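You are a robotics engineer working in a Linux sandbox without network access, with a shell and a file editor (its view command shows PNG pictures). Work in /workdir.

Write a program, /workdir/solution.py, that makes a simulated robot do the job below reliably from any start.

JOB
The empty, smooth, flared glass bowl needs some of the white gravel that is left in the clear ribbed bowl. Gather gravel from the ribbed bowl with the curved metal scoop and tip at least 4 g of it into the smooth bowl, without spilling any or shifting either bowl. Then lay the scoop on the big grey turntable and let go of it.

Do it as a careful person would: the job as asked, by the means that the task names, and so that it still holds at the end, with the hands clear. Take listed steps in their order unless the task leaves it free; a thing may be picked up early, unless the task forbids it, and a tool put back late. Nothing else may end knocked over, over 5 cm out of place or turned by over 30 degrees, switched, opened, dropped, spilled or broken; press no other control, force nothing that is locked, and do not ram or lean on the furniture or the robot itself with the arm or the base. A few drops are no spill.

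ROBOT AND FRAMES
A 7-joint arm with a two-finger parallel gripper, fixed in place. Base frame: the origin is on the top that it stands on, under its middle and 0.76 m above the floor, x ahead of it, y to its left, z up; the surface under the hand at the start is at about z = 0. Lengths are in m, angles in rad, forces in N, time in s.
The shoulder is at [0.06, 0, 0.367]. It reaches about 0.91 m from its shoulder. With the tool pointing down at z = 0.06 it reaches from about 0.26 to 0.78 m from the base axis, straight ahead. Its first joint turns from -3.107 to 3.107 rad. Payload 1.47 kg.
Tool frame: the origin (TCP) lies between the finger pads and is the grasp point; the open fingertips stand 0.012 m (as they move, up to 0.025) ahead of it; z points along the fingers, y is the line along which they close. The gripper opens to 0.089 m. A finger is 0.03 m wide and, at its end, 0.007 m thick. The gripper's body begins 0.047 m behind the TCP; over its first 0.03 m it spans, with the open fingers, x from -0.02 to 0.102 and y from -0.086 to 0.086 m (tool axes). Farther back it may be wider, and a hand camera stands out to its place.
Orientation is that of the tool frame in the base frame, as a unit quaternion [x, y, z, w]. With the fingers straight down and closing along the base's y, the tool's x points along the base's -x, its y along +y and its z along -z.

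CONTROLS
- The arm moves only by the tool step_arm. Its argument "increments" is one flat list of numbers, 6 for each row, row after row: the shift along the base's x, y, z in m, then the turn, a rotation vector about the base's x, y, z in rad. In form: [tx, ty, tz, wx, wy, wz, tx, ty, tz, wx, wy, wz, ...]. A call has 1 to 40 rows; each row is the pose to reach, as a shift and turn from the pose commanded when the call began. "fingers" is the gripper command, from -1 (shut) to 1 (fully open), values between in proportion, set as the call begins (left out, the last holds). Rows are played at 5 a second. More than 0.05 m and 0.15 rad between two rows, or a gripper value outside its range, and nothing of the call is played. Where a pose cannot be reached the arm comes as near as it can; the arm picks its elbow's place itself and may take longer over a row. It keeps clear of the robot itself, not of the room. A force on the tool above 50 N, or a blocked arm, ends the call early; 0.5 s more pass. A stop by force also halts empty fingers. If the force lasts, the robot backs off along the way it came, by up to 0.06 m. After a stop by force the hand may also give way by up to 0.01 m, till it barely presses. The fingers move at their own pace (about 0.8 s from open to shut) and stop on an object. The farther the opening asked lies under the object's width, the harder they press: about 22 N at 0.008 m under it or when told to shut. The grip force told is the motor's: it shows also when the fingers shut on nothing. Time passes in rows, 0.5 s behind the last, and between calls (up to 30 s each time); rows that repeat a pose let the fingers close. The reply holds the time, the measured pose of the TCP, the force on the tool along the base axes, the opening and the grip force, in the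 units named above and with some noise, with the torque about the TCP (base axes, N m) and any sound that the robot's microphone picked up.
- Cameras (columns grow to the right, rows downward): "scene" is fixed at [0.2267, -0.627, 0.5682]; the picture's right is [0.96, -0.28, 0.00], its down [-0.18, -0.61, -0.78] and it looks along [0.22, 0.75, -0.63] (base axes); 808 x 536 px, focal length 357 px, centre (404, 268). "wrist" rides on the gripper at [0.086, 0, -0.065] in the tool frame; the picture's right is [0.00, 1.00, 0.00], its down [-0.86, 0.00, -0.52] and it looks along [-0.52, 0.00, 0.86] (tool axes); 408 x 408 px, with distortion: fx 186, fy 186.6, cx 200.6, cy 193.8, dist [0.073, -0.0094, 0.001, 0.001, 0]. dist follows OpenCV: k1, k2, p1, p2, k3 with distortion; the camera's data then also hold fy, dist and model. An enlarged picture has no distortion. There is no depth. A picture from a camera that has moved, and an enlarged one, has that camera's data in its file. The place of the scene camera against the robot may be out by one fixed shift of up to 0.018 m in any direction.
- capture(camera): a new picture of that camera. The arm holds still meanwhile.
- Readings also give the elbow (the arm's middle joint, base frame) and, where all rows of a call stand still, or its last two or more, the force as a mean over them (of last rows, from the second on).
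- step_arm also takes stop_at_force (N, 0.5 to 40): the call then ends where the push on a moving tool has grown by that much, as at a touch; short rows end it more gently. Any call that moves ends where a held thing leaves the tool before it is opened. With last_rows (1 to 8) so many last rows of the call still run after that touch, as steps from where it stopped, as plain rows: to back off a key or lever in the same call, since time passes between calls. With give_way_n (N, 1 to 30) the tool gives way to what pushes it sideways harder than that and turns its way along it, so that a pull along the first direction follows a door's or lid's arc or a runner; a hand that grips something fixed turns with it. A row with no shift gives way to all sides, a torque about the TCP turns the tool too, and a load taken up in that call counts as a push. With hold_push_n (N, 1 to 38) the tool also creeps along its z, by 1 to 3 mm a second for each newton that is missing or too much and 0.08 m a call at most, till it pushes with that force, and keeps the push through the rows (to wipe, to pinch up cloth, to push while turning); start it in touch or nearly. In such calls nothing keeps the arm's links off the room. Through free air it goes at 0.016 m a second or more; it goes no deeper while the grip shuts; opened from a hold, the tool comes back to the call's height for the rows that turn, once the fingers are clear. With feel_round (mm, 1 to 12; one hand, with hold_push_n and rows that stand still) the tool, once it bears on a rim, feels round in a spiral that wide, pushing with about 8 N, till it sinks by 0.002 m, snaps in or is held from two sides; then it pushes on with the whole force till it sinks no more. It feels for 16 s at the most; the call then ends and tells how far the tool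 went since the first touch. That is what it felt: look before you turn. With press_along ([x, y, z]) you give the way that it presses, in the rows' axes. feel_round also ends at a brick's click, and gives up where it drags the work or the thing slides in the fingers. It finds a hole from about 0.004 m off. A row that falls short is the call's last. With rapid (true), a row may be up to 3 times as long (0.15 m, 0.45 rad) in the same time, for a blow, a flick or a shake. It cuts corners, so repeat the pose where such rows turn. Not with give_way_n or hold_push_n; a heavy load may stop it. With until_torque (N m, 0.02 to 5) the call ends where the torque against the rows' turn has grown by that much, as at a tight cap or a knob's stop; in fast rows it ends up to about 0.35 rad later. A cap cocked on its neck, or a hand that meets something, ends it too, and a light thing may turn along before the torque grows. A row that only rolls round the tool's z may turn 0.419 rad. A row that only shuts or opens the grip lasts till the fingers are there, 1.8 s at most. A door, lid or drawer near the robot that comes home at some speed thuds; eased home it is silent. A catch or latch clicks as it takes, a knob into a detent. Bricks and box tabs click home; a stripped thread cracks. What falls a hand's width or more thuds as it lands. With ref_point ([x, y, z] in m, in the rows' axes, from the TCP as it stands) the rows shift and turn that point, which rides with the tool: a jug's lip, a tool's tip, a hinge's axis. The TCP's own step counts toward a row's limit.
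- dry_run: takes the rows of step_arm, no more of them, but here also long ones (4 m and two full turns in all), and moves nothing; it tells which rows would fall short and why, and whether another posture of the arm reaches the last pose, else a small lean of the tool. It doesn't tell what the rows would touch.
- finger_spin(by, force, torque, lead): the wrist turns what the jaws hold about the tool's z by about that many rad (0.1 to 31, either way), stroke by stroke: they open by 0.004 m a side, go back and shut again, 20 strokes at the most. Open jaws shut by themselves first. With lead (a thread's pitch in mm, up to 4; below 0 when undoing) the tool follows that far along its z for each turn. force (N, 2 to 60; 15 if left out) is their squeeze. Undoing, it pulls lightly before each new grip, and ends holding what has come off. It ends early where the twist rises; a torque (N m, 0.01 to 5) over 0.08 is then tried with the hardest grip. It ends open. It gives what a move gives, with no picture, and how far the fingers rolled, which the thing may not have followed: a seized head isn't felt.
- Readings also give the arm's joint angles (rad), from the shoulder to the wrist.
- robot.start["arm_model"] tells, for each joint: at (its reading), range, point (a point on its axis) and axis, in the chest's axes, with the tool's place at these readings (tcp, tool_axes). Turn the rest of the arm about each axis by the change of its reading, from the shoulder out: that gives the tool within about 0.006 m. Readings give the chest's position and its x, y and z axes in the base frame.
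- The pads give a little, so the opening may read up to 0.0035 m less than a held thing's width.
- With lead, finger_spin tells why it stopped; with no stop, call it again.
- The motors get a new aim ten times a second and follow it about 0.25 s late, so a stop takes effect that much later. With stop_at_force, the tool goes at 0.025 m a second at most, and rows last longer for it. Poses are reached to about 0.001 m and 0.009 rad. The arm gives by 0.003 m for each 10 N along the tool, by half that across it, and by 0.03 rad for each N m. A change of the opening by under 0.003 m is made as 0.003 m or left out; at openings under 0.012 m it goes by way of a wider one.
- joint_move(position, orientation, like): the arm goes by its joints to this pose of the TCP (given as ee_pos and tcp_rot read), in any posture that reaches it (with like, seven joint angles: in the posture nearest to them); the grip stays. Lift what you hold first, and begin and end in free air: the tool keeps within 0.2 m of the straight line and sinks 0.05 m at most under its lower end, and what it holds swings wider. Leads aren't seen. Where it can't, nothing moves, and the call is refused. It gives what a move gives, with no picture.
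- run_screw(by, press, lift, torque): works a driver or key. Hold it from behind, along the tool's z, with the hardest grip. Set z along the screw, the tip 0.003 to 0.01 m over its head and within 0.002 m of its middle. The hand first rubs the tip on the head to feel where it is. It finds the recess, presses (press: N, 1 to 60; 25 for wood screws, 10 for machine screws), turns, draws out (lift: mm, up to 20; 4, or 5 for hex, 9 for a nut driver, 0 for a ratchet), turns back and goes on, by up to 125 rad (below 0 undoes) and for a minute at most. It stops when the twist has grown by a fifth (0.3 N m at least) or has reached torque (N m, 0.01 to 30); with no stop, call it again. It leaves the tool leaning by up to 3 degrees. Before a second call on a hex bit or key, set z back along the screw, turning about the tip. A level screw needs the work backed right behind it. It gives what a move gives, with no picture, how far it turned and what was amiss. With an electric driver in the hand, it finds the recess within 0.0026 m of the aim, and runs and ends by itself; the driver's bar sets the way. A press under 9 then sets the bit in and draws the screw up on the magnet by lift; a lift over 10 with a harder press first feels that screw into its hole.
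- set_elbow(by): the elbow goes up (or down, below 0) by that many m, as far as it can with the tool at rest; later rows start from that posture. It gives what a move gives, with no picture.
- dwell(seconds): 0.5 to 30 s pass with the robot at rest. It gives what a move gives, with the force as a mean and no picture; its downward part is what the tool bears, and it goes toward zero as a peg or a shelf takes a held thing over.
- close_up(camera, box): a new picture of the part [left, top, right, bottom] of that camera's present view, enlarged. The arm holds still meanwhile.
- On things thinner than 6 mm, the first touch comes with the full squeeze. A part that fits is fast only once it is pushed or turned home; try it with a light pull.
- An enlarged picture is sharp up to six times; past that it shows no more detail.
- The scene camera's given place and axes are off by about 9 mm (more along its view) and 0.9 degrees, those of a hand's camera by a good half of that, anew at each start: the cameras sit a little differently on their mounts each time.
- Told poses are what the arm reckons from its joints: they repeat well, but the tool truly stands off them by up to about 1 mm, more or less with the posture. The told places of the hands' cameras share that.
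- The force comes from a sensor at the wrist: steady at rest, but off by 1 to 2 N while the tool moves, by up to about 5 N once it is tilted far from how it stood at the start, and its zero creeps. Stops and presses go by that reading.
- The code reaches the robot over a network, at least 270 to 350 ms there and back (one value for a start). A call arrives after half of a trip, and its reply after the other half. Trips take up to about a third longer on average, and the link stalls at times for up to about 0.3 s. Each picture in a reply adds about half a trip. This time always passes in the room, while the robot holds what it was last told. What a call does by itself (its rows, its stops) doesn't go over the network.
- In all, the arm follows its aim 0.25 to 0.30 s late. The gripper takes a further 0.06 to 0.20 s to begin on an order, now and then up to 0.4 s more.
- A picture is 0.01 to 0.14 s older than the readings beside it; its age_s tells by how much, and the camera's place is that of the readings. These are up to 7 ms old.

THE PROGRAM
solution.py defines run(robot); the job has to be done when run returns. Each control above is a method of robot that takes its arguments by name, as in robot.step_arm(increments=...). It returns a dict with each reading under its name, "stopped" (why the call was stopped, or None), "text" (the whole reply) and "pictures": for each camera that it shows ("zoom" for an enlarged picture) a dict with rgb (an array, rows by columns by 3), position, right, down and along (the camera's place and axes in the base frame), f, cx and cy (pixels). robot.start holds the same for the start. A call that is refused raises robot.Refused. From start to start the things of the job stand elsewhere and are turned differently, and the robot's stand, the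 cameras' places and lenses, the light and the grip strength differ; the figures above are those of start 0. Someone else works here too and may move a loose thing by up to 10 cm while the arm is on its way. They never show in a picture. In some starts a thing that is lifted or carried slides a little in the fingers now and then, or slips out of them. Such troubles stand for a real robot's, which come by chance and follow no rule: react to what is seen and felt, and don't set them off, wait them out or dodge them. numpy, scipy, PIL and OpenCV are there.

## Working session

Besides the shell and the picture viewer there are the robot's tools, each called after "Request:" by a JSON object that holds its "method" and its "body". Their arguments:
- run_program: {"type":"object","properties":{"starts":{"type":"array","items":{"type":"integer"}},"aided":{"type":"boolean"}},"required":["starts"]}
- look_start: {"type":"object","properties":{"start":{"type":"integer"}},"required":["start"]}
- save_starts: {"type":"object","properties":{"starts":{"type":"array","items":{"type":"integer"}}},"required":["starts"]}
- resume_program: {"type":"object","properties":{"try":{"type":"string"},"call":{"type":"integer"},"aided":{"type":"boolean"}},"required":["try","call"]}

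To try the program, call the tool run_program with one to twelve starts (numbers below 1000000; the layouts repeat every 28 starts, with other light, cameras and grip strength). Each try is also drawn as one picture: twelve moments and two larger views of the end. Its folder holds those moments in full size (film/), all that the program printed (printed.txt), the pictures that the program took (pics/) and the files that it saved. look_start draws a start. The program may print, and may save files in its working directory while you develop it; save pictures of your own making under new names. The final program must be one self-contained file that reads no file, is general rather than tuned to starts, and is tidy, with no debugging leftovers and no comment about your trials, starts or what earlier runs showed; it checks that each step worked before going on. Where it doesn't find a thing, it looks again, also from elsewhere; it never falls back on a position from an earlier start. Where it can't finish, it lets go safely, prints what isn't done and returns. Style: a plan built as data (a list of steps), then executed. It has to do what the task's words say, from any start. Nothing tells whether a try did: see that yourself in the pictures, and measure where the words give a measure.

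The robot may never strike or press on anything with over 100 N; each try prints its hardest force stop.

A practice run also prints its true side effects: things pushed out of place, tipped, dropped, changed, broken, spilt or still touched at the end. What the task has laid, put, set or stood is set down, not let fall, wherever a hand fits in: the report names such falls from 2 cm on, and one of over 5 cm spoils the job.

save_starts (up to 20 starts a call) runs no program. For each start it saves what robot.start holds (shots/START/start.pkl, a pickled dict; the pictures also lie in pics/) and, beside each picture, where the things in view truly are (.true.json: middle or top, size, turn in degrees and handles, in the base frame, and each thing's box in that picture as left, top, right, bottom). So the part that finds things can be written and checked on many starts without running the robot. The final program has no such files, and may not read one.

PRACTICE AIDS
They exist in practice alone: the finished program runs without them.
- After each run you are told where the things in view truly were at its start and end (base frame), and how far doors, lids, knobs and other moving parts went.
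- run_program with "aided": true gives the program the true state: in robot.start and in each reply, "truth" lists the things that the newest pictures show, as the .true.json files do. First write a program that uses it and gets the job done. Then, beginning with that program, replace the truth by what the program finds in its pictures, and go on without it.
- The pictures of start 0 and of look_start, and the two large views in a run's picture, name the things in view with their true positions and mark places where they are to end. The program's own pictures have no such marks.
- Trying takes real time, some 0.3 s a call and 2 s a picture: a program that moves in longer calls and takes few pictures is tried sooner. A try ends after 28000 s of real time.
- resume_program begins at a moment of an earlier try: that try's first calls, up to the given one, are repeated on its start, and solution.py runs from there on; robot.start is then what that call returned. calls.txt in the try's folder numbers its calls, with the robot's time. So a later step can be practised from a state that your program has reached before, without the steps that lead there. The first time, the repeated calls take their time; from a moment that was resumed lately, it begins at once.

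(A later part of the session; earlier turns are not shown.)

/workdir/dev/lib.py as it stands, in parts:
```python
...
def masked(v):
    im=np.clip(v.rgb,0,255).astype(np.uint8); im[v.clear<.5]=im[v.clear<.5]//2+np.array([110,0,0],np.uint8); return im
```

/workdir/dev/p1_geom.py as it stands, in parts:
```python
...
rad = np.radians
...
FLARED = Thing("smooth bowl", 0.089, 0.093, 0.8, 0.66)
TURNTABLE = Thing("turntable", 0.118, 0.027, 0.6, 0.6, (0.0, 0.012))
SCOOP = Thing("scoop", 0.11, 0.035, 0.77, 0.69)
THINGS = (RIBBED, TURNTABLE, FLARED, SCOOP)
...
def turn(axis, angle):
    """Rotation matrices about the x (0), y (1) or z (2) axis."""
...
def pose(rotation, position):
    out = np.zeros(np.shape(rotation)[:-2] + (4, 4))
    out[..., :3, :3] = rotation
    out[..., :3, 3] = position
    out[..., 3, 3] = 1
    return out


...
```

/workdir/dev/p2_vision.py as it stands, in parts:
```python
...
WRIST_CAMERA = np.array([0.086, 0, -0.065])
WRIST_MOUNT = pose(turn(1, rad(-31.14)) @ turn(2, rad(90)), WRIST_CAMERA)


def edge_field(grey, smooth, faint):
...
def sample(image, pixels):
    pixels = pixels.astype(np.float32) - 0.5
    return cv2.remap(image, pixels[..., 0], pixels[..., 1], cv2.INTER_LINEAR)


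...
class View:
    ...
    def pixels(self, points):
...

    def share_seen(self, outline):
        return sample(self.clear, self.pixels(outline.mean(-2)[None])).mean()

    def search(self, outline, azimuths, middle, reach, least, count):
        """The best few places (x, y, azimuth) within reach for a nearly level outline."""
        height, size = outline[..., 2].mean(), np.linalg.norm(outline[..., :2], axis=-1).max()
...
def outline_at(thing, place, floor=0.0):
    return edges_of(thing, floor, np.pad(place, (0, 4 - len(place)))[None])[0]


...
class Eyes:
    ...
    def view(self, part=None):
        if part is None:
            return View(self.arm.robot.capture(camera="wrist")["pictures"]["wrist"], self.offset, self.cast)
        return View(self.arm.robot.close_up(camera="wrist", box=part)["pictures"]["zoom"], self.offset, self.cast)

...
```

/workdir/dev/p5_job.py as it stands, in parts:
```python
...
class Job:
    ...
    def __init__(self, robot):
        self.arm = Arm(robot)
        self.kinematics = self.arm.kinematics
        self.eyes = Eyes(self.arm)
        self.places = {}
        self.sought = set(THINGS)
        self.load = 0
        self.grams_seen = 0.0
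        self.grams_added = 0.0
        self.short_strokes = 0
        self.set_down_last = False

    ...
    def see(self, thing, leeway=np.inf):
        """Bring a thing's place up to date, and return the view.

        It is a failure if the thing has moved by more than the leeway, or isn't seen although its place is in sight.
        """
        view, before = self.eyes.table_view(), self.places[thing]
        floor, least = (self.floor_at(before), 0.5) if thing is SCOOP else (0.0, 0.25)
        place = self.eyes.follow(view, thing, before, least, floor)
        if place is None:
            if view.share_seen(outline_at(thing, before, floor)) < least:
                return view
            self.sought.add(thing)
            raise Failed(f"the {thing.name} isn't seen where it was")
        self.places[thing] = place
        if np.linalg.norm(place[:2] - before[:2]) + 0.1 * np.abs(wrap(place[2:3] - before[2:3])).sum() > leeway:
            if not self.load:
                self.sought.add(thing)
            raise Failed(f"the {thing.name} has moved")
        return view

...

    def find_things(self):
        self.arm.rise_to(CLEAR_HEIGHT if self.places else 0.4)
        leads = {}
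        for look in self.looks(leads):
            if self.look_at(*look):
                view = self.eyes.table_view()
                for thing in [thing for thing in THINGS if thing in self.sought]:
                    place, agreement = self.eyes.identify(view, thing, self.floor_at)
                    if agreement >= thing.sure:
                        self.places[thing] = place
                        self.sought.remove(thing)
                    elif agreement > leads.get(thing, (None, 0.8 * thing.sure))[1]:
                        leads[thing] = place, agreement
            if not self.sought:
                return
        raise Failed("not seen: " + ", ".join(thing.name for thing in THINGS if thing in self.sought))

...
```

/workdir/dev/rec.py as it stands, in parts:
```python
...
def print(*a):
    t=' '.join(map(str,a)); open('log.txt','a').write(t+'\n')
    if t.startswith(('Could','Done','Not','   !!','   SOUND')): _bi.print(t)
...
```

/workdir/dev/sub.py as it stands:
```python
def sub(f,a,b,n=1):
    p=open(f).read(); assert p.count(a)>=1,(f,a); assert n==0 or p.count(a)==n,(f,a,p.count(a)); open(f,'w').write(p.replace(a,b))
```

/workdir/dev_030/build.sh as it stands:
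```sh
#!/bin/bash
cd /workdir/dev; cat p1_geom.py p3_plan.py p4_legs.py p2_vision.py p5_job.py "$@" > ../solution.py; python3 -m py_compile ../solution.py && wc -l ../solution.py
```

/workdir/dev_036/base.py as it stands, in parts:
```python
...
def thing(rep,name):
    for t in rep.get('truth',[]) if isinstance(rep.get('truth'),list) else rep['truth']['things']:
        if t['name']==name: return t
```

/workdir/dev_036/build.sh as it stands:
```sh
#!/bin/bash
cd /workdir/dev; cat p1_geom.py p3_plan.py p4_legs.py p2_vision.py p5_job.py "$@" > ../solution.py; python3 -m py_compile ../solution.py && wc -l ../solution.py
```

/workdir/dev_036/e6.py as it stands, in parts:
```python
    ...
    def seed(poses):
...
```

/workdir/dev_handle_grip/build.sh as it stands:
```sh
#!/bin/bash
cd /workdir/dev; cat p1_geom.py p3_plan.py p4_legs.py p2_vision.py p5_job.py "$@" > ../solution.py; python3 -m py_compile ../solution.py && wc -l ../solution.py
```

View /workdir/runs/045_start408/back.png

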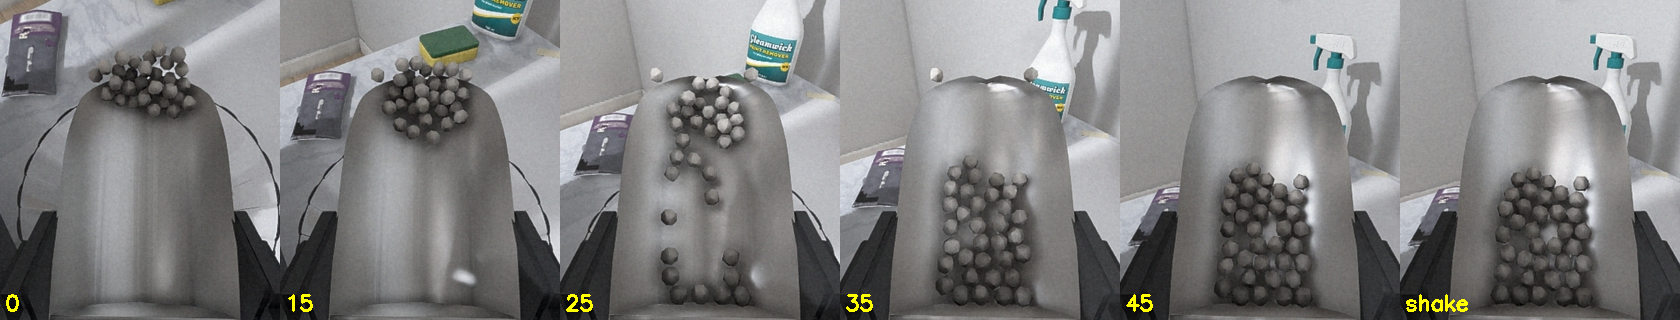

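```bash
cd /workdir; python3 - <<'E'
import re,glob,numpy as np
pat=re.compile(r'\[\[([^\]]*)\] a([\d.]+) v([\d.]+)')
for name in ('turnta','smooth','ribbed'):
  A=[]
  for f in sorted(glob.glob('runs/04[4-9]_*/log.txt')+glob.glob('runs/05*_*/log.txt')+glob.glob('runs/038_*/log.txt')):
    step=''
    for l in open(f):
        if re.match('[a-z]+ t=',l): step=l.split()[0]
        if f' {name} r0.13' in l and step!='measure':
            m=pat.findall(l); A.append((float(m[0][1]) if m else 0,m[0][2] if m else '',f[5:17],l.split()[0],[x[1] for x in m[1:2]]))
  A.sort(); print(name,len(A),np.percentile([a[0] for a in A],[0,5,25,50]).round(2)); [print('  ',a) for a in A[:9]]
E
cat > /tmp/t.py <<'E'
import sys; sys.path.insert(0,'/workdir/dev'); from lib import *
ims=[]
for run,n in (('050_start446',16),('050_start446',19),('050_start446',14)):
    d=rec(run,n); v=view(d); im=masked(v); im=cv2.resize(im,None,fx=1.4,fy=1.4); th=TURNTABLE if n!=14 else FLARED
    for a,b in v.pixels(outline_at(th,d['places'][th.name]))[::2]*1.4: cv2.circle(im,tuple(a.astype(int)),1,(0,255,0),-1)
    ims.append(im)
cv2.imwrite('/tmp/m.png',np.hstack(ims)[...,::-1])
E
python3 /tmp/t.py
```

```text
turnta 67 [0.35 0.57 0.64 0.7 ]
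   (0.35, '0.25', '050_start446', '#16', ['0.29'])
   (0.43, '0.44', '050_start446', '#19', ['0.27'])
   (0.55, '0.43', '044_start405', '#24', ['0.45'])
   (0.56, '0.38', '044_start411', '#15', ['0.38'])
   (0.58, '0.46', '048_start437', '#12', ['0.34'])
   (0.59, '0.39', '046_start415', '#16', ['0.38'])
   (0.59, '0.41', '050_start450', '#16', ['0.39'])
   (0.6, '0.46', '044_start407', '#21', ['0.37'])
   (0.6, '0.46', '044_start412', '#21', ['0.38'])
smooth 65 [0.6  0.66 0.76 0.85]
   (0.6, '0.38', '050_start446', '#14', ['0.23'])
   (0.62, '0.40', '038_start81/', '#14', ['0.33'])
   (0.64, '0.33', '046_start416', '#12', ['0.39'])
   (0.66, '0.54', '038_start85/', '#14', ['0.42'])
   (0.67, '0.36', '046_start417', '#14', ['0.38'])
   (0.68, '0.54', '049_start437', '#14', ['0.35'])
   (0.69, '0.47', '049_start493', '#18', ['0.46'])
   (0.7, '0.47', '048_start434', '#16', ['0.37'])
   (0.71, '0.38', '046_start412', '#14', ['0.27'])
ribbed 66 [0.83 0.84 0.86 0.88]
   (0.83, '0.75', '044_start405', '#20', ['0.40'])
   (0.84, '0.72', '044_start406', '#20', ['0.48'])
   (0.84, '0.72', '048_start433', '#12', ['0.36'])
   (0.84, '0.72', '048_start435', '#12', ['0.37'])
   (0.84, '0.74', '050_start442', '#12', ['0.38'])
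   (0.84, '0.75', '044_start411', '#11', ['0.33'])
   (0.85, '0.72', '038_start81/', '#12', ['0.37'])
   (0.85, '0.72', '044_start403', '#41', ['0.30'])
   (0.85, '0.72', '044_start408', '#12', ['0.11'])
```

View /tmp/m.png

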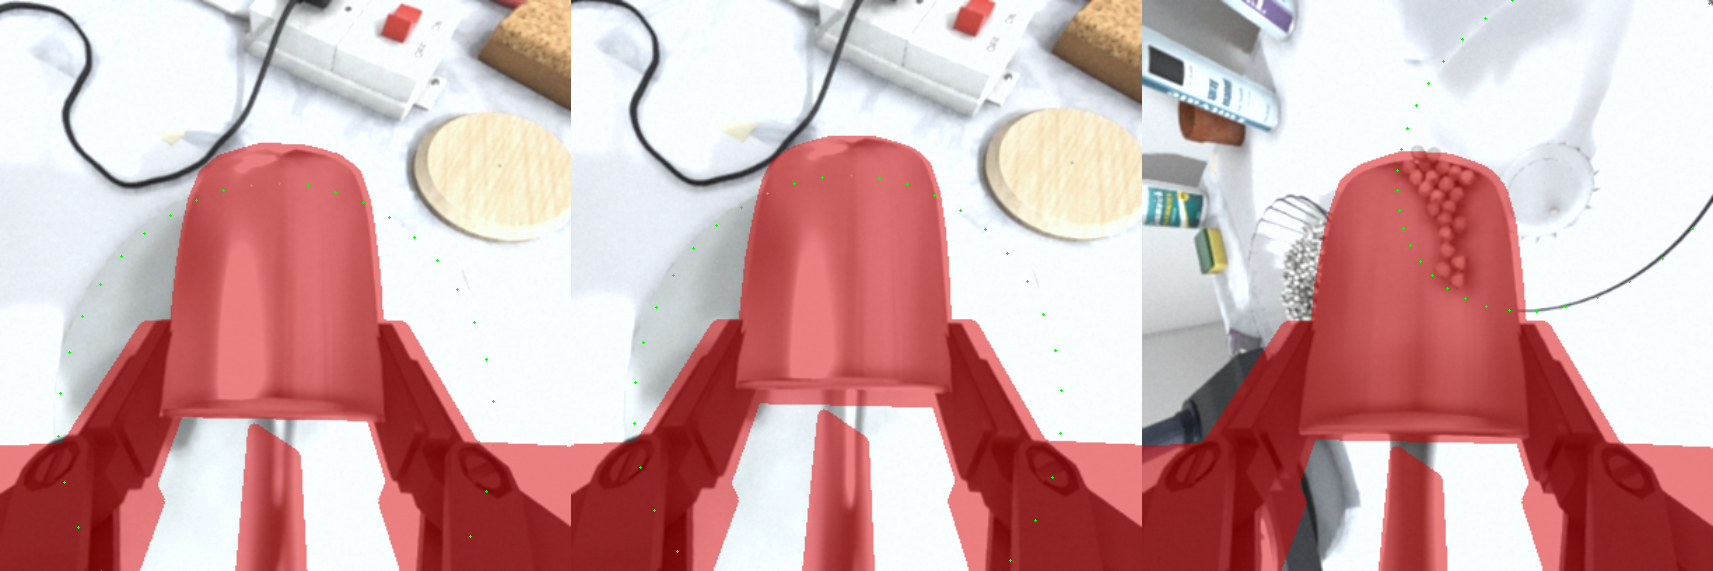

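```bash
cd /workdir/dev; python3 - <<'E'
from sub import sub
sub('p2_vision.py','''    def share_seen(self, outline):
        return sample(self.clear, self.pixels(outline.mean(-2)[None])).mean()
''','''    def share_seen(self, outline):
        """How much of an outline is neither hidden nor lost in glare."""
        darkest = cv2.erode(self.rgb.mean(2), np.ones((9, 9)))
        return sample(self.clear * (darkest < GLARE), self.pixels(outline.mean(-2)[None])).mean()
''')
sub('p2_vision.py','''WRIST_MOUNT = pose(turn(1, rad(-31.14)) @ turn(2, rad(90)), WRIST_CAMERA)
''','''WRIST_MOUNT = pose(turn(1, rad(-31.14)) @ turn(2, rad(90)), WRIST_CAMERA)
GLARE = 238
''')
sub('p5_job.py','''        It is a failure if the thing has moved by more than the leeway, or isn't seen although its place is in sight.
''','''        It is a failure if the thing has moved by more than the leeway, or isn't seen although its place is in sight.
        A round thing that a search found where it had been missed is known to show faintly, and isn't missed again.
''')
sub('p5_job.py','''            if view.share_seen(outline_at(thing, before, floor)) < least:
''','''            if thing in self.faint or view.share_seen(outline_at(thing, before, floor)) < least:
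''')
sub('p5_job.py','''        self.sought = set(THINGS)
''','''        self.sought = set(THINGS)
        self.faint = set()
''')
sub('p5_job.py','''                    if agreement >= thing.sure:
                        self.places[thing] = place
                        self.sought.remove(thing)
''','''                    if agreement >= thing.sure:
                        self.note_found(thing, place)
''')
sub('p5_job.py','''    def find_things(self):
''','''    def note_found(self, thing, place):
        if thing is not SCOOP and thing in self.places and np.linalg.norm(place - self.places[thing]) < 0.02:
            self.faint.add(thing)
        self.places[thing] = place
        self.sought.remove(thing)

    def find_things(self):
''')
E
cd ..; cat > /tmp/t.py <<'E'
import sys; sys.path.insert(0,'/workdir/dev'); from lib import *
for run,n,th in (('050_start446',16,TURNTABLE),('050_start446',19,TURNTABLE),('050_start446',14,FLARED),('050_start448',16,TURNTABLE),('044_start405',24,TURNTABLE),('050_start446',10,SCOOP)):
    d=rec(run,n); v=view(d); o=outline_at(th,d['places'][th.name]); px=v.pixels(o.mean(-2)[None]); k=sample(v.clear,px)[0]>.5
    print(run,n,d['tag'],k.mean().round(2),v.share_seen(o).round(2),np.sort(sample(cv2.erode(v.rgb.mean(2),np.ones((9,9))),px)[0][k]).round()[::2])
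E
python3 /tmp/t.py
```

```text
050_start446 16 layscoop 0.42 0.21 [182. 194. 203. 206. 206. 207. 222. 237. 241. 251. 251. 252. 252. 252.
 252.]
050_start446 19 layscoop 0.43 0.24 [ 37. 179. 193. 198. 204. 206. 208. 220. 237. 241. 250. 251. 252. 252.
 252. 254.]
050_start446 14 tip 0.38 0.28 [ 49.  56.  68.  83.  97. 114. 139. 218. 220. 220. 243. 252. 252. 253.]
050_start448 16 measure 0.0 0.0 []
044_start405 24 layscoop 0.43 0.43 [ 83. 107. 112. 113. 114. 121. 127. 132. 159. 164. 167. 172. 174. 182.
 183. 184.]
050_start446 10 takescoop 0.87 0.87 [ 68.  79.  80.  81.  84.  85.  85.  93.  99. 100. 109. 109. 110. 114.
 119. 119. 121. 122. 128. 130. 130. 132. 134. 135. 136. 139. 141. 142.
 143. 144. 145. 149. 151. 151. 152. 153. 153. 154. 156. 159. 160. 173.
 176. 177. 179. 182. 206.]
```

```bash
cd /workdir; bash dev/build.sh rec.py; python3 -c "
import random; random.seed(5)
L=[3,4,5,6,7,9,12,13,14,15,16,18]
print([28*random.randrange(100,30000)+l for l in L])"
```

```text
1538 ../solution.py
[574311, 237164, 683373, 331750, 732375, 636281, 774884, 681645, 601034, 489119, 29416, 773826]
```

Request:
{"method": "run_program", "body": {"starts": [451,452,453,454,455,457,460,461,462,463,464,466]}}

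```text
start 451: the program ran to its end; ended at 108 s after 47 calls; force stops 0; side effects: none; picture: runs/051_start451/film.png
truly, at the start (base frame, m): metal scoop middle [0.62, 0.009, 0.021], turned -122.0 degrees; ribbed bowl middle [0.266, 0.373, 0.044], turned -114.0 degrees; flared bowl middle [0.533, 0.258, 0.047], turned -83.0 degrees; turntable top [0.842, 0.278, 0.027], turned 0.0 degrees; black spray paint can middle [0.27, 0.64, 0.114], turned 0.0 degrees; gold spray paint can middle [0.39, 0.71, 0.114], turned 40.0 degrees; small clay pot middle [0.16, 0.705, 0.04], turned 0.0 degrees; sheet of paper middle [0.64, 0.489, 0.003], its own corners [[0.518, 0.452, 0.016], [0.622, 0.361, 0.001], [0.765, 0.523, 0.001], [0.662, 0.613, 0.018]], 100% lying open; large wooden ball middle [0.535, 0.687, 0.017], turned 0.0 degrees; large wooden ball middle [0.564, 0.685, 0.017], turned -134.0 degrees; wire stand middle [0.679, 0.494, 0.015], turned to -0.0 degrees (shut 0.0, open 60.0); large wooden ball middle [0.541, 0.715, 0.017], turned 23.0 degrees; glue gun middle [0.697, 0.513, 0.031], turned 45.0 degrees; loaded glue stick middle [0.716, 0.532, 0.092], slid to 0.03 (shut 0.0, open 0.1); large wooden ball middle [0.593, 0.683, 0.017], turned 92.0 degrees; glue gun trigger middle [0.699, 0.515, 0.038], turned to -0.0 degrees (shut 0.0, open 18.0)
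truly, at the end (base frame, m): metal scoop middle [0.859, 0.289, 0.047], turned -165.0 degrees; ribbed bowl middle [0.266, 0.373, 0.044], turned -114.0 degrees; flared bowl middle [0.533, 0.258, 0.047], turned -83.0 degrees; turntable top [0.842, 0.278, 0.027], turned 0.0 degrees; turntable plate middle [0.842, 0.278, 0.022], turned to -0.0 degrees (shut 0.0, open 360.0); loaded glue stick middle [0.716, 0.532, 0.092], slid to 0.03 (shut 0.0, open 0.1); glue gun middle [0.697, 0.513, 0.031], turned 45.0 degrees; glue gun trigger middle [0.699, 0.515, 0.038], turned to -0.0 degrees (shut 0.0, open 18.0); round wooden plaque middle [1.05, 0.2, 0.006], turned 20.0 degrees; wire stand middle [0.679, 0.494, 0.015], turned to -0.0 degrees (shut 0.0, open 60.0); outlet switch middle [1.11, 0.322, 0.039], turned to 14.0 degrees (shut -14.0, open 14.0); sheet of paper middle [0.64, 0.489, 0.003], its own corners [[0.518, 0.452, 0.016], [0.622, 0.361, 0.001], [0.765, 0.523, 0.001], [0.662, 0.613, 0.018]], 100% lying open; glue gun plug middle [1.11, 0.4, 0.041], turned 0.0 degrees
truly, parts that move: wire stand turns from 0 (shut) to 60 (open) degrees: -0 at the start, -0 to -0 on the way, -0 at the end; loaded glue stick slides from 0 (shut) to 100 (open) mm: 30 at the start, 30 to 30 on the way, 30 at the end; glue gun trigger turns from 0 (shut) to 18 (open) degrees: -0 at the start, -0 to -0 on the way, -0 at the end; black can trigger turns from 0 (shut) to 17 (open) degrees: -0 at the start, -0 to -0 on the way, -0 at the end; gold can trigger turns from 0 (shut) to 17 (open) degrees: -0 at the start, -0 to -0 on the way, -0 at the end; turntable plate turns from 0 (shut) to 360 (open) degrees: 0 at the start, 0 to 0 on the way, -0 at the end; outlet switch turns from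 -14 (shut) to 14 (open) degrees: 14 at the start, 14 to 14 on the way, 14 at the end
Done: about 13 g of gravel show in the smooth bowl, and the scoop lies on the turntable.

start 452: the program ran to its end; ended at 109 s after 50 calls; force stops 0; side effects: none; picture: runs/051_start452/film.png
truly, at the start (base frame, m): metal scoop middle [0.561, 0.035, 0.021], turned -77.0 degrees; ribbed bowl middle [0.178, 0.42, 0.044], turned -176.0 degrees; flared bowl middle [0.429, 0.295, 0.047], turned -97.0 degrees; turntable top [0.742, 0.278, 0.027], turned 0.0 degrees; black spray paint can middle [0.17, 0.64, 0.114], turned 0.0 degrees; bag of wooden balls middle [-0.184, 0.322, 0.007], its own corners [[-0.142, 0.253, 0.006], [-0.104, 0.317, 0.004], [-0.225, 0.39, 0.007], [-0.263, 0.326, 0.008]], 96% lying open; gold spray paint can middle [0.29, 0.71, 0.114], turned 40.0 degrees
truly, at the end (base frame, m): metal scoop middle [0.752, 0.281, 0.048], turned -179.0 degrees; ribbed bowl middle [0.178, 0.42, 0.044], turned -176.0 degrees; flared bowl middle [0.429, 0.295, 0.047], turned -97.0 degrees; turntable top [0.742, 0.278, 0.027], turned 0.0 degrees; turntable plate middle [0.742, 0.278, 0.022], turned to -0.4 degrees (shut 0.0, open 360.0); loaded glue stick middle [0.616, 0.532, 0.092], slid to 0.03 (shut 0.0, open 0.1); glue gun middle [0.597, 0.513, 0.031], turned 45.0 degrees; glue gun trigger middle [0.599, 0.515, 0.038], turned to -0.0 degrees (shut 0.0, open 18.0); wire stand middle [0.579, 0.494, 0.015], turned to -0.0 degrees (shut 0.0, open 60.0); sheet of paper middle [0.54, 0.489, 0.003], its own corners [[0.418, 0.452, 0.016], [0.522, 0.361, 0.001], [0.665, 0.523, 0.001], [0.562, 0.613, 0.018]], 100% lying open; round wooden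 plaque middle [0.95, 0.2, 0.006], turned 20.0 degrees; outlet switch middle [1.01, 0.322, 0.039], turned to 14.0 degrees (shut -14.0, open 14.0); glue gun cord middle [0.827, 0.553, 0.011]; glue gun plug middle [1.01, 0.4, 0.041], turned 0.0 degrees
truly, parts that move: gold can trigger turns from 0 (shut) to 17 (open) degrees: -0 at the start, -0 to -0 on the way, -0 at the end; loaded glue stick slides from 0 (shut) to 100 (open) mm: 30 at the start, 30 to 30 on the way, 30 at the end; wire stand turns from 0 (shut) to 60 (open) degrees: -0 at the start, -0 to -0 on the way, -0 at the end; turntable plate turns from 0 (shut) to 360 (open) degrees: 0 at the start, -0.9 to 0 on the way, -0.4 at the end; outlet switch turns from -14 (shut) to 14 (open) degrees: 14 at the start, 14 to 14 on the way, 14 at the end; glue gun trigger turns from 0 (shut) to 18 (open) degrees: -0 at the start, -0 to -0 on the way, -0 at the end
Done: about 14 g of gravel show in the smooth bowl, and the scoop lies on the turntable.

start 453: the program ran to its end; ended at 176 s after 82 calls; force stops 0; side effects: none; picture: runs/051_start453/film.png
truly, at the start (base frame, m): metal scoop middle [0.631, 0.029, 0.021], turned 150.0 degrees; ribbed bowl middle [0.215, 0.407, 0.044], turned -148.0 degrees; flared bowl middle [0.522, 0.29, 0.047], turned -116.0 degrees; turntable top [0.792, 0.278, 0.027], turned 0.0 degrees; sheet of paper middle [0.59, 0.489, 0.003], its own corners [[0.468, 0.452, 0.016], [0.572, 0.361, 0.001], [0.715, 0.523, 0.001], [0.612, 0.613, 0.018]], 100% lying open; loaded glue stick middle [0.666, 0.532, 0.092], slid to 0.03 (shut 0.0, open 0.1); wire stand middle [0.629, 0.494, 0.015], turned to -0.0 degrees (shut 0.0, open 60.0); glue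 gun middle [0.647, 0.513, 0.031], turned 45.0 degrees; glue gun trigger middle [0.649, 0.515, 0.038], turned to -0.0 degrees (shut 0.0, open 18.0)
truly, at the end (base frame, m): metal scoop middle [0.796, 0.284, 0.047], turned -150.0 degrees; ribbed bowl middle [0.215, 0.407, 0.044], turned -148.0 degrees; flared bowl middle [0.522, 0.29, 0.047], turned -116.0 degrees; turntable top [0.792, 0.278, 0.027], turned 0.0 degrees; turntable plate middle [0.792, 0.278, 0.022], turned to -0.4 degrees (shut 0.0, open 360.0); loaded glue stick middle [0.666, 0.532, 0.092], slid to 0.03 (shut 0.0, open 0.1); glue gun middle [0.647, 0.513, 0.031], turned 45.0 degrees; glue gun trigger middle [0.649, 0.515, 0.038], turned to -0.0 degrees (shut 0.0, open 18.0); round wooden plaque middle [1.0, 0.2, 0.006], turned 20.0 degrees; wire stand middle [0.629, 0.494, 0.015], turned to -0.0 degrees (shut 0.0, open 60.0); outlet switch middle [1.06, 0.322, 0.039], turned to 14.0 degrees (shut -14.0, open 14.0); sheet of paper middle [0.59, 0.489, 0.003], its own corners [[0.468, 0.452, 0.016], [0.572, 0.361, 0.001], [0.715, 0.523, 0.001], [0.612, 0.613, 0.018]], 100% lying open; glue gun plug middle [1.06, 0.4, 0.041], turned 0.0 degrees
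truly, parts that move: loaded glue stick slides from 0 (shut) to 100 (open) mm: 30 at the start, 30 to 30 on the way, 30 at the end; wire stand turns from 0 (shut) to 60 (open) degrees: -0 at the start, -0 to -0 on the way, -0 at the end; glue gun trigger turns from 0 (shut) to 18 (open) degrees: -0 at the start, -0 to -0 on the way, -0 at the end; gold can trigger turns from 0 (shut) to 17 (open) degrees: -0 at the start, -0 to -0 on the way, -0 at the end; black can trigger turns from 0 (shut) to 17 (open) degrees: -0 at the start, -0 to -0 on the way, -0 at the end; turntable plate turns from 0 (shut) to 360 (open) degrees: 0 at the start, -0.4 to 0 on the way, -0.4 at the end; outlet switch turns from -14 (shut) to 14 (open) degrees: 14 at the start, 14 to 14 on the way, 14 at the end
Could not take the scoop: the scoop has left the fingers.
Could not take the scoop: the scoop has left the fingers.
Done: about 18 g of gravel show in the smooth bowl, and the scoop lies on the turntable.

start 454: the program ran to its end; ended at 129 s after 56 calls; force stops 0; side effects: none; picture: runs/051_start454/film.png
truly, at the start (base frame, m): metal scoop middle [0.503, -0.462, 0.021], turned -108.0 degrees; ribbed bowl middle [0.347, 0.037, 0.044], turned -167.0 degrees; flared bowl middle [0.569, -0.155, 0.047], turned 15.0 degrees; turntable top [0.757, -0.363, 0.027], turned -45.0 degrees
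truly, at the end (base frame, m): metal scoop middle [0.757, -0.358, 0.047], turned 165.0 degrees; ribbed bowl middle [0.347, 0.038, 0.044], turned -168.0 degrees; flared bowl middle [0.569, -0.155, 0.047], turned 15.0 degrees; turntable top [0.757, -0.363, 0.027], turned -44.0 degrees; turntable plate middle [0.757, -0.363, 0.022], turned to 0.6 degrees (shut 0.0, open 360.0); loaded glue stick middle [0.847, -0.095, 0.092], slid to 0.03 (shut 0.0, open 0.1); glue gun middle [0.82, -0.095, 0.031], turned 0.0 degrees; round wooden plaque middle [0.849, -0.566, 0.006], turned -25.0 degrees; glue gun trigger middle [0.823, -0.095, 0.038], turned to -0.0 degrees (shut 0.0, open 18.0); wire stand middle [0.794, -0.095, 0.015], turned to -0.0 degrees (shut 0.0, open 60.0); outlet switch middle [0.977, -0.522, 0.039], turned to 14.0 degrees (shut -14.0, open 14.0); sheet of paper middle [0.763, -0.072, 0.003], its own corners [[0.651, -0.012, 0.016], [0.659, -0.149, 0.001], [0.875, -0.136, 0.001], [0.866, 0.001, 0.018]], 100% lying open; glue gun plug middle [1.032, -0.467, 0.041], turned -45.0 degrees
truly, parts that move: black can trigger turns from 0 (shut) to 17 (open) degrees: -0 at the start, -0 to -0 on the way, -0 at the end; gold can trigger turns from 0 (shut) to 17 (open) degrees: -0 at the start, -0 to -0 on the way, -0 at the end; turntable plate turns from 0 (shut) to 360 (open) degrees: 0 at the start, 0 to 0.6 on the way, 0.6 at the end; wire stand turns from 0 (shut) to 60 (open) degrees: -0 at the start, -0 to -0 on the way, -0 at the end; glue gun trigger turns from 0 (shut) to 18 (open) degrees: -0 at the start, -0 to -0 on the way, -0 at the end; loaded glue stick slides from 0 (shut) to 100 (open) mm: 30 at the start, 30 to 30 on the way, 30 at the end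; outlet switch turns from -14 (shut) to 14 (open) degrees: 14 at the start, 14 to 14 on the way, 14 at the end
Done: about 8 g of gravel show in the smooth bowl, and the scoop lies on the turntable.

start 455: the program ran to its end; ended at 132 s after 59 calls; force stops 0; side effects: none; picture: runs/051_start455/film.png
truly, at the start (base frame, m): metal scoop middle [0.34, -0.364, 0.021], turned 30.0 degrees; ribbed bowl middle [0.317, 0.19, 0.044], turned 168.0 degrees; flared bowl middle [0.493, -0.044, 0.047], turned 49.0 degrees; turntable top [0.686, -0.292, 0.027], turned -45.0 degrees; black can trigger middle [0.516, 0.39, 0.201], turned to -0.0 degrees (shut 0.0, open 17.0); gold can trigger middle [0.641, 0.335, 0.201], turned to -0.0 degrees (shut 0.0, open 17.0); black spray paint can middle [0.537, 0.368, 0.114], turned -45.0 degrees; gold spray paint can middle [0.672, 0.333, 0.114], turned -5.0 degrees; sheet of paper middle [0.692, -0.001, 0.003], its own corners [[0.58, 0.059, 0.016], [0.589, -0.078, 0.001], [0.804, -0.064, 0.001], [0.796, 0.072, 0.018]], 100% lying open; loaded glue stick middle [0.776, -0.024, 0.092], slid to 0.03 (shut 0.0, open 0.1); glue gun middle [0.75, -0.024, 0.031], turned 0.0 degrees; wire stand middle [0.723, -0.024, 0.015], turned to -0.0 degrees (shut 0.0, open 60.0); glue gun trigger middle [0.752, -0.024, 0.038], turned to -0.0 degrees (shut 0.0, open 18.0); large wooden ball middle [0.758, 0.214, 0.017], turned -45.0 degrees
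truly, at the end (base frame, m): metal scoop middle [0.688, -0.282, 0.047], turned 121.0 degrees; ribbed bowl middle [0.317, 0.19, 0.044], turned 168.0 degrees; flared bowl middle [0.493, -0.044, 0.047], turned 49.0 degrees; turntable top [0.686, -0.292, 0.027], turned -45.0 degrees; turntable plate middle [0.686, -0.292, 0.022], turned to 0.4 degrees (shut 0.0, open 360.0); loaded glue stick middle [0.776, -0.024, 0.092], slid to 0.03 (shut 0.0, open 0.1); glue gun middle [0.75, -0.024, 0.031], turned 0.0 degrees; glue gun trigger middle [0.752, -0.024, 0.038], turned to -0.0 degrees (shut 0.0, open 18.0); wire stand middle [0.723, -0.024, 0.015], turned to -0.0 degrees (shut 0.0, open 60.0); sheet of paper middle [0.692, -0.001, 0.003], its own corners [[0.58, 0.059, 0.016], [0.589, -0.078, 0.001], [0.804, -0.064, 0.001], [0.796, 0.072, 0.018]], 100% lying open; round wooden plaque middle [0.778, -0.495, 0.006], turned -25.0 degrees; outlet switch middle [0.907, -0.451, 0.039], turned to 14.0 degrees (shut -14.0, open 14.0); glue gun plug middle [0.962, -0.396, 0.041], turned -45.0 degrees; glue gun cord middle [0.941, -0.158, 0.011]
truly, parts that move: black can trigger turns from 0 (shut) to 17 (open) degrees: -0 at the start, -0 to -0 on the way, -0 at the end; gold can trigger turns from 0 (shut) to 17 (open) degrees: -0 at the start, -0 to -0 on the way, -0 at the end; loaded glue stick slides from 0 (shut) to 100 (open) mm: 30 at the start, 30 to 30 on the way, 30 at the end; wire stand turns from 0 (shut) to 60 (open) degrees: -0 at the start, -0 to -0 on the way, -0 at the end; glue gun trigger turns from 0 (shut) to 18 (open) degrees: -0 at the start, -0 to -0 on the way, -0 at the end; paint remover bottle trigger turns from 0 (shut) to 20 (open) degrees: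 -0 at the start, -0 to -0 on the way, -0 at the end; turntable plate turns from 0 (shut) to 360 (open) degrees: 0 at the start, 0 to 0.6 on the way, 0.4 at the end; outlet switch turns from -14 (shut) to 14 (open) degrees: 14 at the start, 14 to 14 on the way, 14 at the end
Done: about 8 g of gravel show in the smooth bowl, and the scoop lies on the turntable.

start 457: the program ran to its end; ended at 167 s after 75 calls; force stops 0; side effects: none; picture: runs/051_start457/film.png
truly, at the start (base frame, m): metal scoop middle [0.654, -0.031, 0.021], turned -21.0 degrees; ribbed bowl middle [0.191, 0.333, 0.044], turned 77.0 degrees; flared bowl middle [0.474, 0.241, 0.047], turned 24.0 degrees; turntable top [0.792, 0.278, 0.027], turned 0.0 degrees
truly, at the end (base frame, m): metal scoop middle [0.797, 0.281, 0.047], turned -180.0 degrees; ribbed bowl middle [0.191, 0.333, 0.044], turned 77.0 degrees; flared bowl middle [0.474, 0.241, 0.047], turned 24.0 degrees; turntable top [0.792, 0.278, 0.027], turned 0.0 degrees; turntable plate middle [0.792, 0.278, 0.022], turned to 0.3 degrees (shut 0.0, open 360.0); loaded glue stick middle [0.666, 0.532, 0.092], slid to 0.03 (shut 0.0, open 0.1); glue gun middle [0.647, 0.513, 0.031], turned 45.0 degrees; glue gun trigger middle [0.649, 0.515, 0.038], turned to -0.0 degrees (shut 0.0, open 18.0); wire stand middle [0.629, 0.494, 0.015], turned to -0.0 degrees (shut 0.0, open 60.0); round wooden plaque middle [1.0, 0.2, 0.006], turned 20.0 degrees; sheet of paper middle [0.59, 0.489, 0.003], its own corners [[0.468, 0.452, 0.016], [0.572, 0.361, 0.001], [0.715, 0.523, 0.001], [0.612, 0.613, 0.018]], 100% lying open; outlet switch middle [1.06, 0.322, 0.039], turned to 14.0 degrees (shut -14.0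, open 14.0); glue gun plug middle [1.06, 0.4, 0.041], turned 0.0 degrees; glue gun cord middle [0.877, 0.553, 0.011]
truly, parts that move: black can trigger turns from 0 (shut) to 17 (open) degrees: -0 at the start, -0 to -0 on the way, -0 at the end; gold can trigger turns from 0 (shut) to 17 (open) degrees: -0 at the start, -0 to -0 on the way, -0 at the end; loaded glue stick slides from 0 (shut) to 100 (open) mm: 30 at the start, 30 to 30 on the way, 30 at the end; glue gun trigger turns from 0 (shut) to 18 (open) degrees: -0 at the start, -0 to -0 on the way, -0 at the end; wire stand turns from 0 (shut) to 60 (open) degrees: -0 at the start, -0 to -0 on the way, -0 at the end; turntable plate turns from 0 (shut) to 360 (open) degrees: 0 at the start, 0 to 0.4 on the way, 0.3 at the end; outlet switch turns from -14 (shut) to 14 (open) degrees: 14 at the start, 14 to 14 on the way, 14 at the end
Could not turn the scoop to the hand: the scoop has moved.
Done: about 15 g of gravel show in the smooth bowl, and the scoop lies on the turntable.

start 460: the program ran to its end; ended at 152 s after 67 calls; force stops 0; side effects: none; picture: runs/051_start460/film.png
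truly, at the start (base frame, m): metal scoop middle [0.369, 0.043, 0.021], turned 161.0 degrees; ribbed bowl middle [0.796, -0.269, 0.044], turned -178.0 degrees; flared bowl middle [0.54, -0.261, 0.047], turned 170.0 degrees; turntable top [0.308, -0.278, 0.027], turned 180.0 degrees; turntable plate middle [0.308, -0.278, 0.022], turned to 0.0 degrees (shut 0.0, open 360.0)
truly, at the end (base frame, m): metal scoop middle [0.312, -0.282, 0.047], turned -165.0 degrees; ribbed bowl middle [0.796, -0.269, 0.044], turned -178.0 degrees; flared bowl middle [0.54, -0.261, 0.047], turned 170.0 degrees; turntable top [0.308, -0.278, 0.027], turned 180.0 degrees; turntable plate middle [0.308, -0.278, 0.022], turned to 0.0 degrees (shut 0.0, open 360.0); loaded glue stick middle [0.434, -0.532, 0.092], slid to 0.03 (shut 0.0, open 0.1); outlet switch middle [0.039, -0.322, 0.039], turned to 14.0 degrees (shut -14.0, open 14.0); glue gun plug middle [0.04, -0.4, 0.041], turned 180.0 degrees; round wooden plaque middle [0.1, -0.2, 0.006], turned -160.0 degrees; glue gun middle [0.453, -0.513, 0.031], turned -135.0 degrees; glue gun trigger middle [0.451, -0.515, 0.038], turned to -0.0 degrees (shut 0.0, open 18.0); glue gun cord middle [0.223, -0.553, 0.011]; wire stand middle [0.471, -0.495, 0.015], turned to -0.0 degrees (shut 0.0, open 60.0); sheet of paper middle [0.51, -0.489, 0.003], its own corners [[0.631, -0.452, 0.016], [0.528, -0.361, 0.001], [0.385, -0.523, 0.001], [0.488, -0.613, 0.018]], 100% lying open; sanding block middle [-0.035, -0.195, 0.015], turned -105.0 degrees
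truly, parts that move: turntable plate turns from 0 (shut) to 360 (open) degrees: 0 at the start, 0 to 0.1 on the way, 0 at the end; outlet switch turns from -14 (shut) to 14 (open) degrees: 14 at the start, 14 to 14 on the way, 14 at the end; wire stand turns from 0 (shut) to 60 (open) degrees: -0 at the start, -0 to -0 on the way, -0 at the end; glue gun trigger turns from 0 (shut) to 18 (open) degrees: -0 at the start, -0 to -0 on the way, -0 at the end; loaded glue stick slides from 0 (shut) to 100 (open) mm: 30 at the start, 30 to 30 on the way, 30 at the end
Could not turn the scoop to the hand: the scoop has moved.
Done: about 9 g of gravel show in the smooth bowl, and the scoop lies on the turntable.

start 461: the program ran to its end; ended at 150 s after 71 calls; force stops 0; side effects: none; picture: runs/051_start461/film.png
truly, at the start (base frame, m): metal scoop middle [0.521, 0.014, 0.021], turned 138.0 degrees; ribbed bowl middle [0.13, 0.416, 0.044], turned -6.0 degrees; flared bowl middle [0.41, 0.24, 0.047], turned 0.0 degrees; turntable top [0.742, 0.228, 0.027], turned 0.0 degrees; sheet of paper middle [0.54, 0.439, 0.003], its own corners [[0.418, 0.402, 0.016], [0.522, 0.311, 0.001], [0.665, 0.473, 0.001], [0.562, 0.563, 0.018]], 100% lying open; wire stand middle [0.579, 0.444, 0.015], turned to -0.0 degrees (shut 0.0, open 60.0); glue gun middle [0.597, 0.463, 0.031], turned 45.0 degrees; loaded glue stick middle [0.616, 0.482, 0.092], slid to 0.03 (shut 0.0, open 0.1); turntable plate middle [0.742, 0.228, 0.022], turned to 0.0 degrees (shut 0.0, open 360.0)
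truly, at the end (base frame, m): metal scoop middle [0.739, 0.232, 0.048], turned -133.0 degrees; ribbed bowl middle [0.13, 0.416, 0.044], turned -6.0 degrees; flared bowl middle [0.41, 0.24, 0.047], turned 0.0 degrees; turntable top [0.742, 0.228, 0.027], turned 0.0 degrees; turntable plate middle [0.742, 0.228, 0.022], turned to -0.4 degrees (shut 0.0, open 360.0); loaded glue stick middle [0.616, 0.482, 0.092], slid to 0.03 (shut 0.0, open 0.1); round wooden plaque middle [0.95, 0.15, 0.006], turned 20.0 degrees; glue gun middle [0.597, 0.463, 0.031], turned 45.0 degrees; outlet switch middle [1.01, 0.272, 0.039], turned to 14.0 degrees (shut -14.0, open 14.0); glue gun trigger middle [0.599, 0.465, 0.038], turned to -0.0 degrees (shut 0.0, open 18.0); wire stand middle [0.579, 0.444, 0.015], turned to -0.0 degrees (shut 0.0, open 60.0); glue gun plug middle [1.01, 0.35, 0.041], turned 0.0 degrees; sheet of paper middle [0.54, 0.439, 0.003], its own corners [[0.418, 0.402, 0.016], [0.522, 0.311, 0.001], [0.665, 0.473, 0.001], [0.562, 0.563, 0.018]], 100% lying open
truly, parts that move: wire stand turns from 0 (shut) to 60 (open) degrees: -0 at the start, -0 to -0 on the way, -0 at the end; loaded glue stick slides from 0 (shut) to 100 (open) mm: 30 at the start, 30 to 30 on the way, 30 at the end; turntable plate turns from 0 (shut) to 360 (open) degrees: 0 at the start, -0.4 to 0.7 on the way, -0.4 at the end; gold can trigger turns from 0 (shut) to 17 (open) degrees: -0 at the start, -0 to -0 on the way, -0 at the end; glue gun trigger turns from 0 (shut) to 18 (open) degrees: -0 at the start, -0 to -0 on the way, -0 at the end; black can trigger turns from 0 (shut) to 17 (open) degrees: -0 at the start, -0 to -0 on the way, -0 at the end; outlet switch turns from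 -14 (shut) to 14 (open) degrees: 14 at the start, 14 to 14 on the way, 14 at the end
Could not take the scoop: the scoop has left the fingers.
Done: about 9 g of gravel show in the smooth bowl, and the scoop lies on the turntable.

start 462: the program ran to its end; ended at 136 s after 62 calls; force stops 0; side effects: none; picture: runs/051_start462/film.png
truly, at the start (base frame, m): metal scoop middle [0.621, 0.001, 0.021], turned 5.0 degrees; ribbed bowl middle [0.197, 0.343, 0.044], turned 95.0 degrees; flared bowl middle [0.468, 0.362, 0.047], turned -128.0 degrees; turntable top [0.842, 0.278, 0.027], turned 0.0 degrees; black spray paint can middle [0.27, 0.64, 0.114], turned 0.0 degrees
truly, at the end (base frame, m): metal scoop middle [0.843, 0.284, 0.047], turned -164.0 degrees; ribbed bowl middle [0.197, 0.343, 0.044], turned 95.0 degrees; flared bowl middle [0.468, 0.362, 0.047], turned -128.0 degrees; turntable top [0.842, 0.278, 0.027], turned 0.0 degrees; turntable plate middle [0.842, 0.278, 0.022], turned to -0.1 degrees (shut 0.0, open 360.0); loaded glue stick middle [0.716, 0.532, 0.092], slid to 0.03 (shut 0.0, open 0.1); glue gun middle [0.697, 0.513, 0.031], turned 45.0 degrees; glue gun trigger middle [0.699, 0.515, 0.038], turned to -0.0 degrees (shut 0.0, open 18.0); round wooden plaque middle [1.05, 0.2, 0.006], turned 20.0 degrees; wire stand middle [0.679, 0.494, 0.015], turned to -0.0 degrees (shut 0.0, open 60.0); outlet switch middle [1.11, 0.322, 0.039], turned to 14.0 degrees (shut -14.0, open 14.0); sheet of paper middle [0.64, 0.489, 0.003], its own corners [[0.518, 0.452, 0.016], [0.622, 0.361, 0.001], [0.765, 0.523, 0.001], [0.662, 0.613, 0.018]], 100% lying open; glue gun plug middle [1.11, 0.4, 0.041], turned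 0.0 degrees
truly, parts that move: black can trigger turns from 0 (shut) to 17 (open) degrees: -0 at the start, -0 to -0 on the way, -0 at the end; gold can trigger turns from 0 (shut) to 17 (open) degrees: -0 at the start, -0 to -0 on the way, -0 at the end; loaded glue stick slides from 0 (shut) to 100 (open) mm: 30 at the start, 30 to 30 on the way, 30 at the end; wire stand turns from 0 (shut) to 60 (open) degrees: -0 at the start, -0 to -0 on the way, -0 at the end; glue gun trigger turns from 0 (shut) to 18 (open) degrees: -0 at the start, -0 to -0 on the way, -0 at the end; turntable plate turns from 0 (shut) to 360 (open) degrees: 0 at the start, -0.1 to 0 on the way, -0.1 at the end; outlet switch turns from -14 (shut) to 14 (open) degrees: 14 at the start, 14 to 14 on the way, 14 at the end
Done: about 9 g of gravel show in the smooth bowl, and the scoop lies on the turntable.

start 463: the program ran to its end; ended at 105 s after 46 calls; force stops 0; side effects: none; picture: runs/051_start463/film.png
truly, at the start (base frame, m): metal scoop middle [0.485, 0.051, 0.021], turned -66.0 degrees; ribbed bowl middle [0.173, 0.322, 0.044], turned 14.0 degrees; flared bowl middle [0.46, 0.29, 0.047], turned 0.0 degrees; turntable top [0.792, 0.278, 0.027], turned 0.0 degrees
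truly, at the end (base frame, m): metal scoop middle [0.794, 0.281, 0.047], turned -179.0 degrees; ribbed bowl middle [0.173, 0.322, 0.044], turned 14.0 degrees; flared bowl middle [0.46, 0.29, 0.047], turned 0.0 degrees; turntable top [0.792, 0.278, 0.027], turned 0.0 degrees; turntable plate middle [0.792, 0.278, 0.022], turned to -0.4 degrees (shut 0.0, open 360.0); loaded glue stick middle [0.666, 0.532, 0.092], slid to 0.03 (shut 0.0, open 0.1); glue gun middle [0.647, 0.513, 0.031], turned 45.0 degrees; wire stand middle [0.629, 0.494, 0.015], turned to -0.0 degrees (shut 0.0, open 60.0); sheet of paper middle [0.59, 0.489, 0.003], its own corners [[0.468, 0.452, 0.016], [0.572, 0.361, 0.001], [0.715, 0.523, 0.001], [0.612, 0.613, 0.018]], 100% lying open; round wooden plaque middle [1.0, 0.2, 0.006], turned 20.0 degrees; outlet switch middle [1.06, 0.322, 0.039], turned to 14.0 degrees (shut -14.0, open 14.0); glue gun plug middle [1.06, 0.4, 0.041], turned 0.0 degrees; glue gun cord middle [0.877, 0.553, 0.011]
truly, parts that move: gold can trigger turns from 0 (shut) to 17 (open) degrees: -0 at the start, -0 to -0 on the way, -0 at the end; loaded glue stick slides from 0 (shut) to 100 (open) mm: 30 at the start, 30 to 30 on the way, 30 at the end; wire stand turns from 0 (shut) to 60 (open) degrees: -0 at the start, -0 to -0 on the way, -0 at the end; glue gun trigger turns from 0 (shut) to 18 (open) degrees: -0 at the start, -0 to -0 on the way, -0 at the end; turntable plate turns from 0 (shut) to 360 (open) degrees: 0 at the start, -0.4 to 0.5 on the way, -0.4 at the end; outlet switch turns from -14 (shut) to 14 (open) degrees: 14 at the start, 14 to 14 on the way, 14 at the end
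Done: about 5 g of gravel show in the smooth bowl, and the scoop lies on the turntable.

start 464: the program ran to its end; ended at 144 s after 68 calls; force stops 0; side effects: none; picture: runs/051_start464/film.png
truly, at the start (base frame, m): metal scoop middle [0.453, -0.007, 0.021], turned 6.0 degrees; ribbed bowl middle [0.09, 0.334, 0.044], turned 144.0 degrees; flared bowl middle [0.404, 0.247, 0.047], turned 11.0 degrees; turntable top [0.742, 0.278, 0.027], turned 0.0 degrees; sheet of paper middle [0.54, 0.489, 0.003], its own corners [[0.418, 0.452, 0.016], [0.522, 0.361, 0.001], [0.665, 0.523, 0.001], [0.562, 0.613, 0.018]], 100% lying open; wire stand middle [0.579, 0.494, 0.015], turned to -0.0 degrees (shut 0.0, open 60.0); loaded glue stick middle [0.616, 0.532, 0.092], slid to 0.03 (shut 0.0, open 0.1); glue gun middle [0.597, 0.513, 0.031], turned 45.0 degrees; glue gun trigger middle [0.599, 0.515, 0.038], turned to -0.0 degrees (shut 0.0, open 18.0); turntable plate middle [0.742, 0.278, 0.022], turned to 0.0 degrees (shut 0.0, open 360.0); gold can trigger middle [0.266, 0.69, 0.201], turned to -0.0 degrees (shut 0.0, open 17.0); black can trigger middle [0.139, 0.64, 0.201], turned to -0.0 degrees (shut 0.0, open 17.0); black spray paint can middle [0.17, 0.64, 0.114], turned 0.0 degrees
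truly, at the end (base frame, m): metal scoop middle [0.754, 0.279, 0.047], turned 165.0 degrees; ribbed bowl middle [0.09, 0.334, 0.044], turned 144.0 degrees; flared bowl middle [0.404, 0.247, 0.047], turned 11.0 degrees; turntable top [0.742, 0.278, 0.027], turned -3.0 degrees; turntable plate middle [0.742, 0.278, 0.022], turned to -3.1 degrees (shut 0.0, open 360.0); loaded glue stick middle [0.616, 0.532, 0.092], slid to 0.03 (shut 0.0, open 0.1); glue gun middle [0.597, 0.513, 0.031], turned 45.0 degrees; glue gun trigger middle [0.599, 0.515, 0.038], turned to -0.0 degrees (shut 0.0, open 18.0); wire stand middle [0.579, 0.494, 0.015], turned to -0.0 degrees (shut 0.0, open 60.0); sheet of paper middle [0.54, 0.489, 0.003], its own corners [[0.418, 0.452, 0.016], [0.522, 0.361, 0.001], [0.665, 0.523, 0.001], [0.562, 0.613, 0.018]], 100% lying open; round wooden plaque middle [0.95, 0.2, 0.006], turned 20.0 degrees; glue gun cord middle [0.827, 0.553, 0.011]; outlet switch middle [1.01, 0.322, 0.039], turned to 14.0 degrees (shut -14.0, open 14.0); glue gun plug middle [1.01, 0.4, 0.041], turned 0.0 degrees
truly, parts that move: wire stand turns from 0 (shut) to 60 (open) degrees: -0 at the start, -0 to -0 on the way, -0 at the end; loaded glue stick slides from 0 (shut) to 100 (open) mm: 30 at the start, 30 to 30 on the way, 30 at the end; glue gun trigger turns from 0 (shut) to 18 (open) degrees: -0 at the start, -0 to -0 on the way, -0 at the end; turntable plate turns from 0 (shut) to 360 (open) degrees: 0 at the start, -3.1 to 0 on the way, -3.1 at the end; gold can trigger turns from 0 (shut) to 17 (open) degrees: -0 at the start, -0 to -0 on the way, -0 at the end; black can trigger turns from 0 (shut) to 17 (open) degrees: -0 at the start, -0 to -0 on the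 way, -0 at the end; outlet switch turns from -14 (shut) to 14 (open) degrees: 14 at the start, 14 to 14 on the way, 14 at the end
Could not take the scoop: the scoop has left the fingers.
Done: about 10 g of gravel show in the smooth bowl, and the scoop lies on the turntable.

start 466: the program ran to its end; ended at 105 s after 47 calls; force stops 0; side effects: none; picture: runs/051_start466/film.png
truly, at the start (base frame, m): metal scoop middle [0.486, 0.075, 0.021], turned -152.0 degrees; ribbed bowl middle [0.211, 0.338, 0.044], turned 34.0 degrees; flared bowl middle [0.467, 0.267, 0.047], turned 178.0 degrees; turntable top [0.792, 0.278, 0.027], turned 0.0 degrees
truly, at the end (base frame, m): metal scoop middle [0.795, 0.281, 0.047], turned -149.0 degrees; ribbed bowl middle [0.211, 0.338, 0.044], turned 34.0 degrees; flared bowl middle [0.467, 0.267, 0.047], turned 178.0 degrees; turntable top [0.792, 0.278, 0.027], turned 0.0 degrees; turntable plate middle [0.792, 0.278, 0.022], turned to -0.0 degrees (shut 0.0, open 360.0); loaded glue stick middle [0.666, 0.532, 0.092], slid to 0.03 (shut 0.0, open 0.1); glue gun middle [0.647, 0.513, 0.031], turned 45.0 degrees; glue gun trigger middle [0.649, 0.515, 0.038], turned to -0.0 degrees (shut 0.0, open 18.0); round wooden plaque middle [1.0, 0.2, 0.006], turned 20.0 degrees; wire stand middle [0.629, 0.494, 0.015], turned to -0.0 degrees (shut 0.0, open 60.0); outlet switch middle [1.06, 0.322, 0.039], turned to 14.0 degrees (shut -14.0, open 14.0); sheet of paper middle [0.59, 0.489, 0.003], its own corners [[0.468, 0.452, 0.016], [0.572, 0.361, 0.001], [0.715, 0.523, 0.001], [0.612, 0.613, 0.018]], 100% lying open; glue gun plug middle [1.06, 0.4, 0.041], turned 0.0 degrees
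truly, parts that move: gold can trigger turns from 0 (shut) to 17 (open) degrees: -0 at the start, -0 to -0 on the way, -0 at the end; loaded glue stick slides from 0 (shut) to 100 (open) mm: 30 at the start, 30 to 30 on the way, 30 at the end; wire stand turns from 0 (shut) to 60 (open) degrees: -0 at the start, -0 to -0 on the way, -0 at the end; glue gun trigger turns from 0 (shut) to 18 (open) degrees: -0 at the start, -0 to -0 on the way, -0 at the end; turntable plate turns from 0 (shut) to 360 (open) degrees: 0 at the start, 0 to 0 on the way, -0 at the end; outlet switch turns from -14 (shut) to 14 (open) degrees: 14 at the start, 14 to 14 on the way, 14 at the end
Done: about 14 g of gravel show in the smooth bowl, and the scoop lies on the turntable.
```

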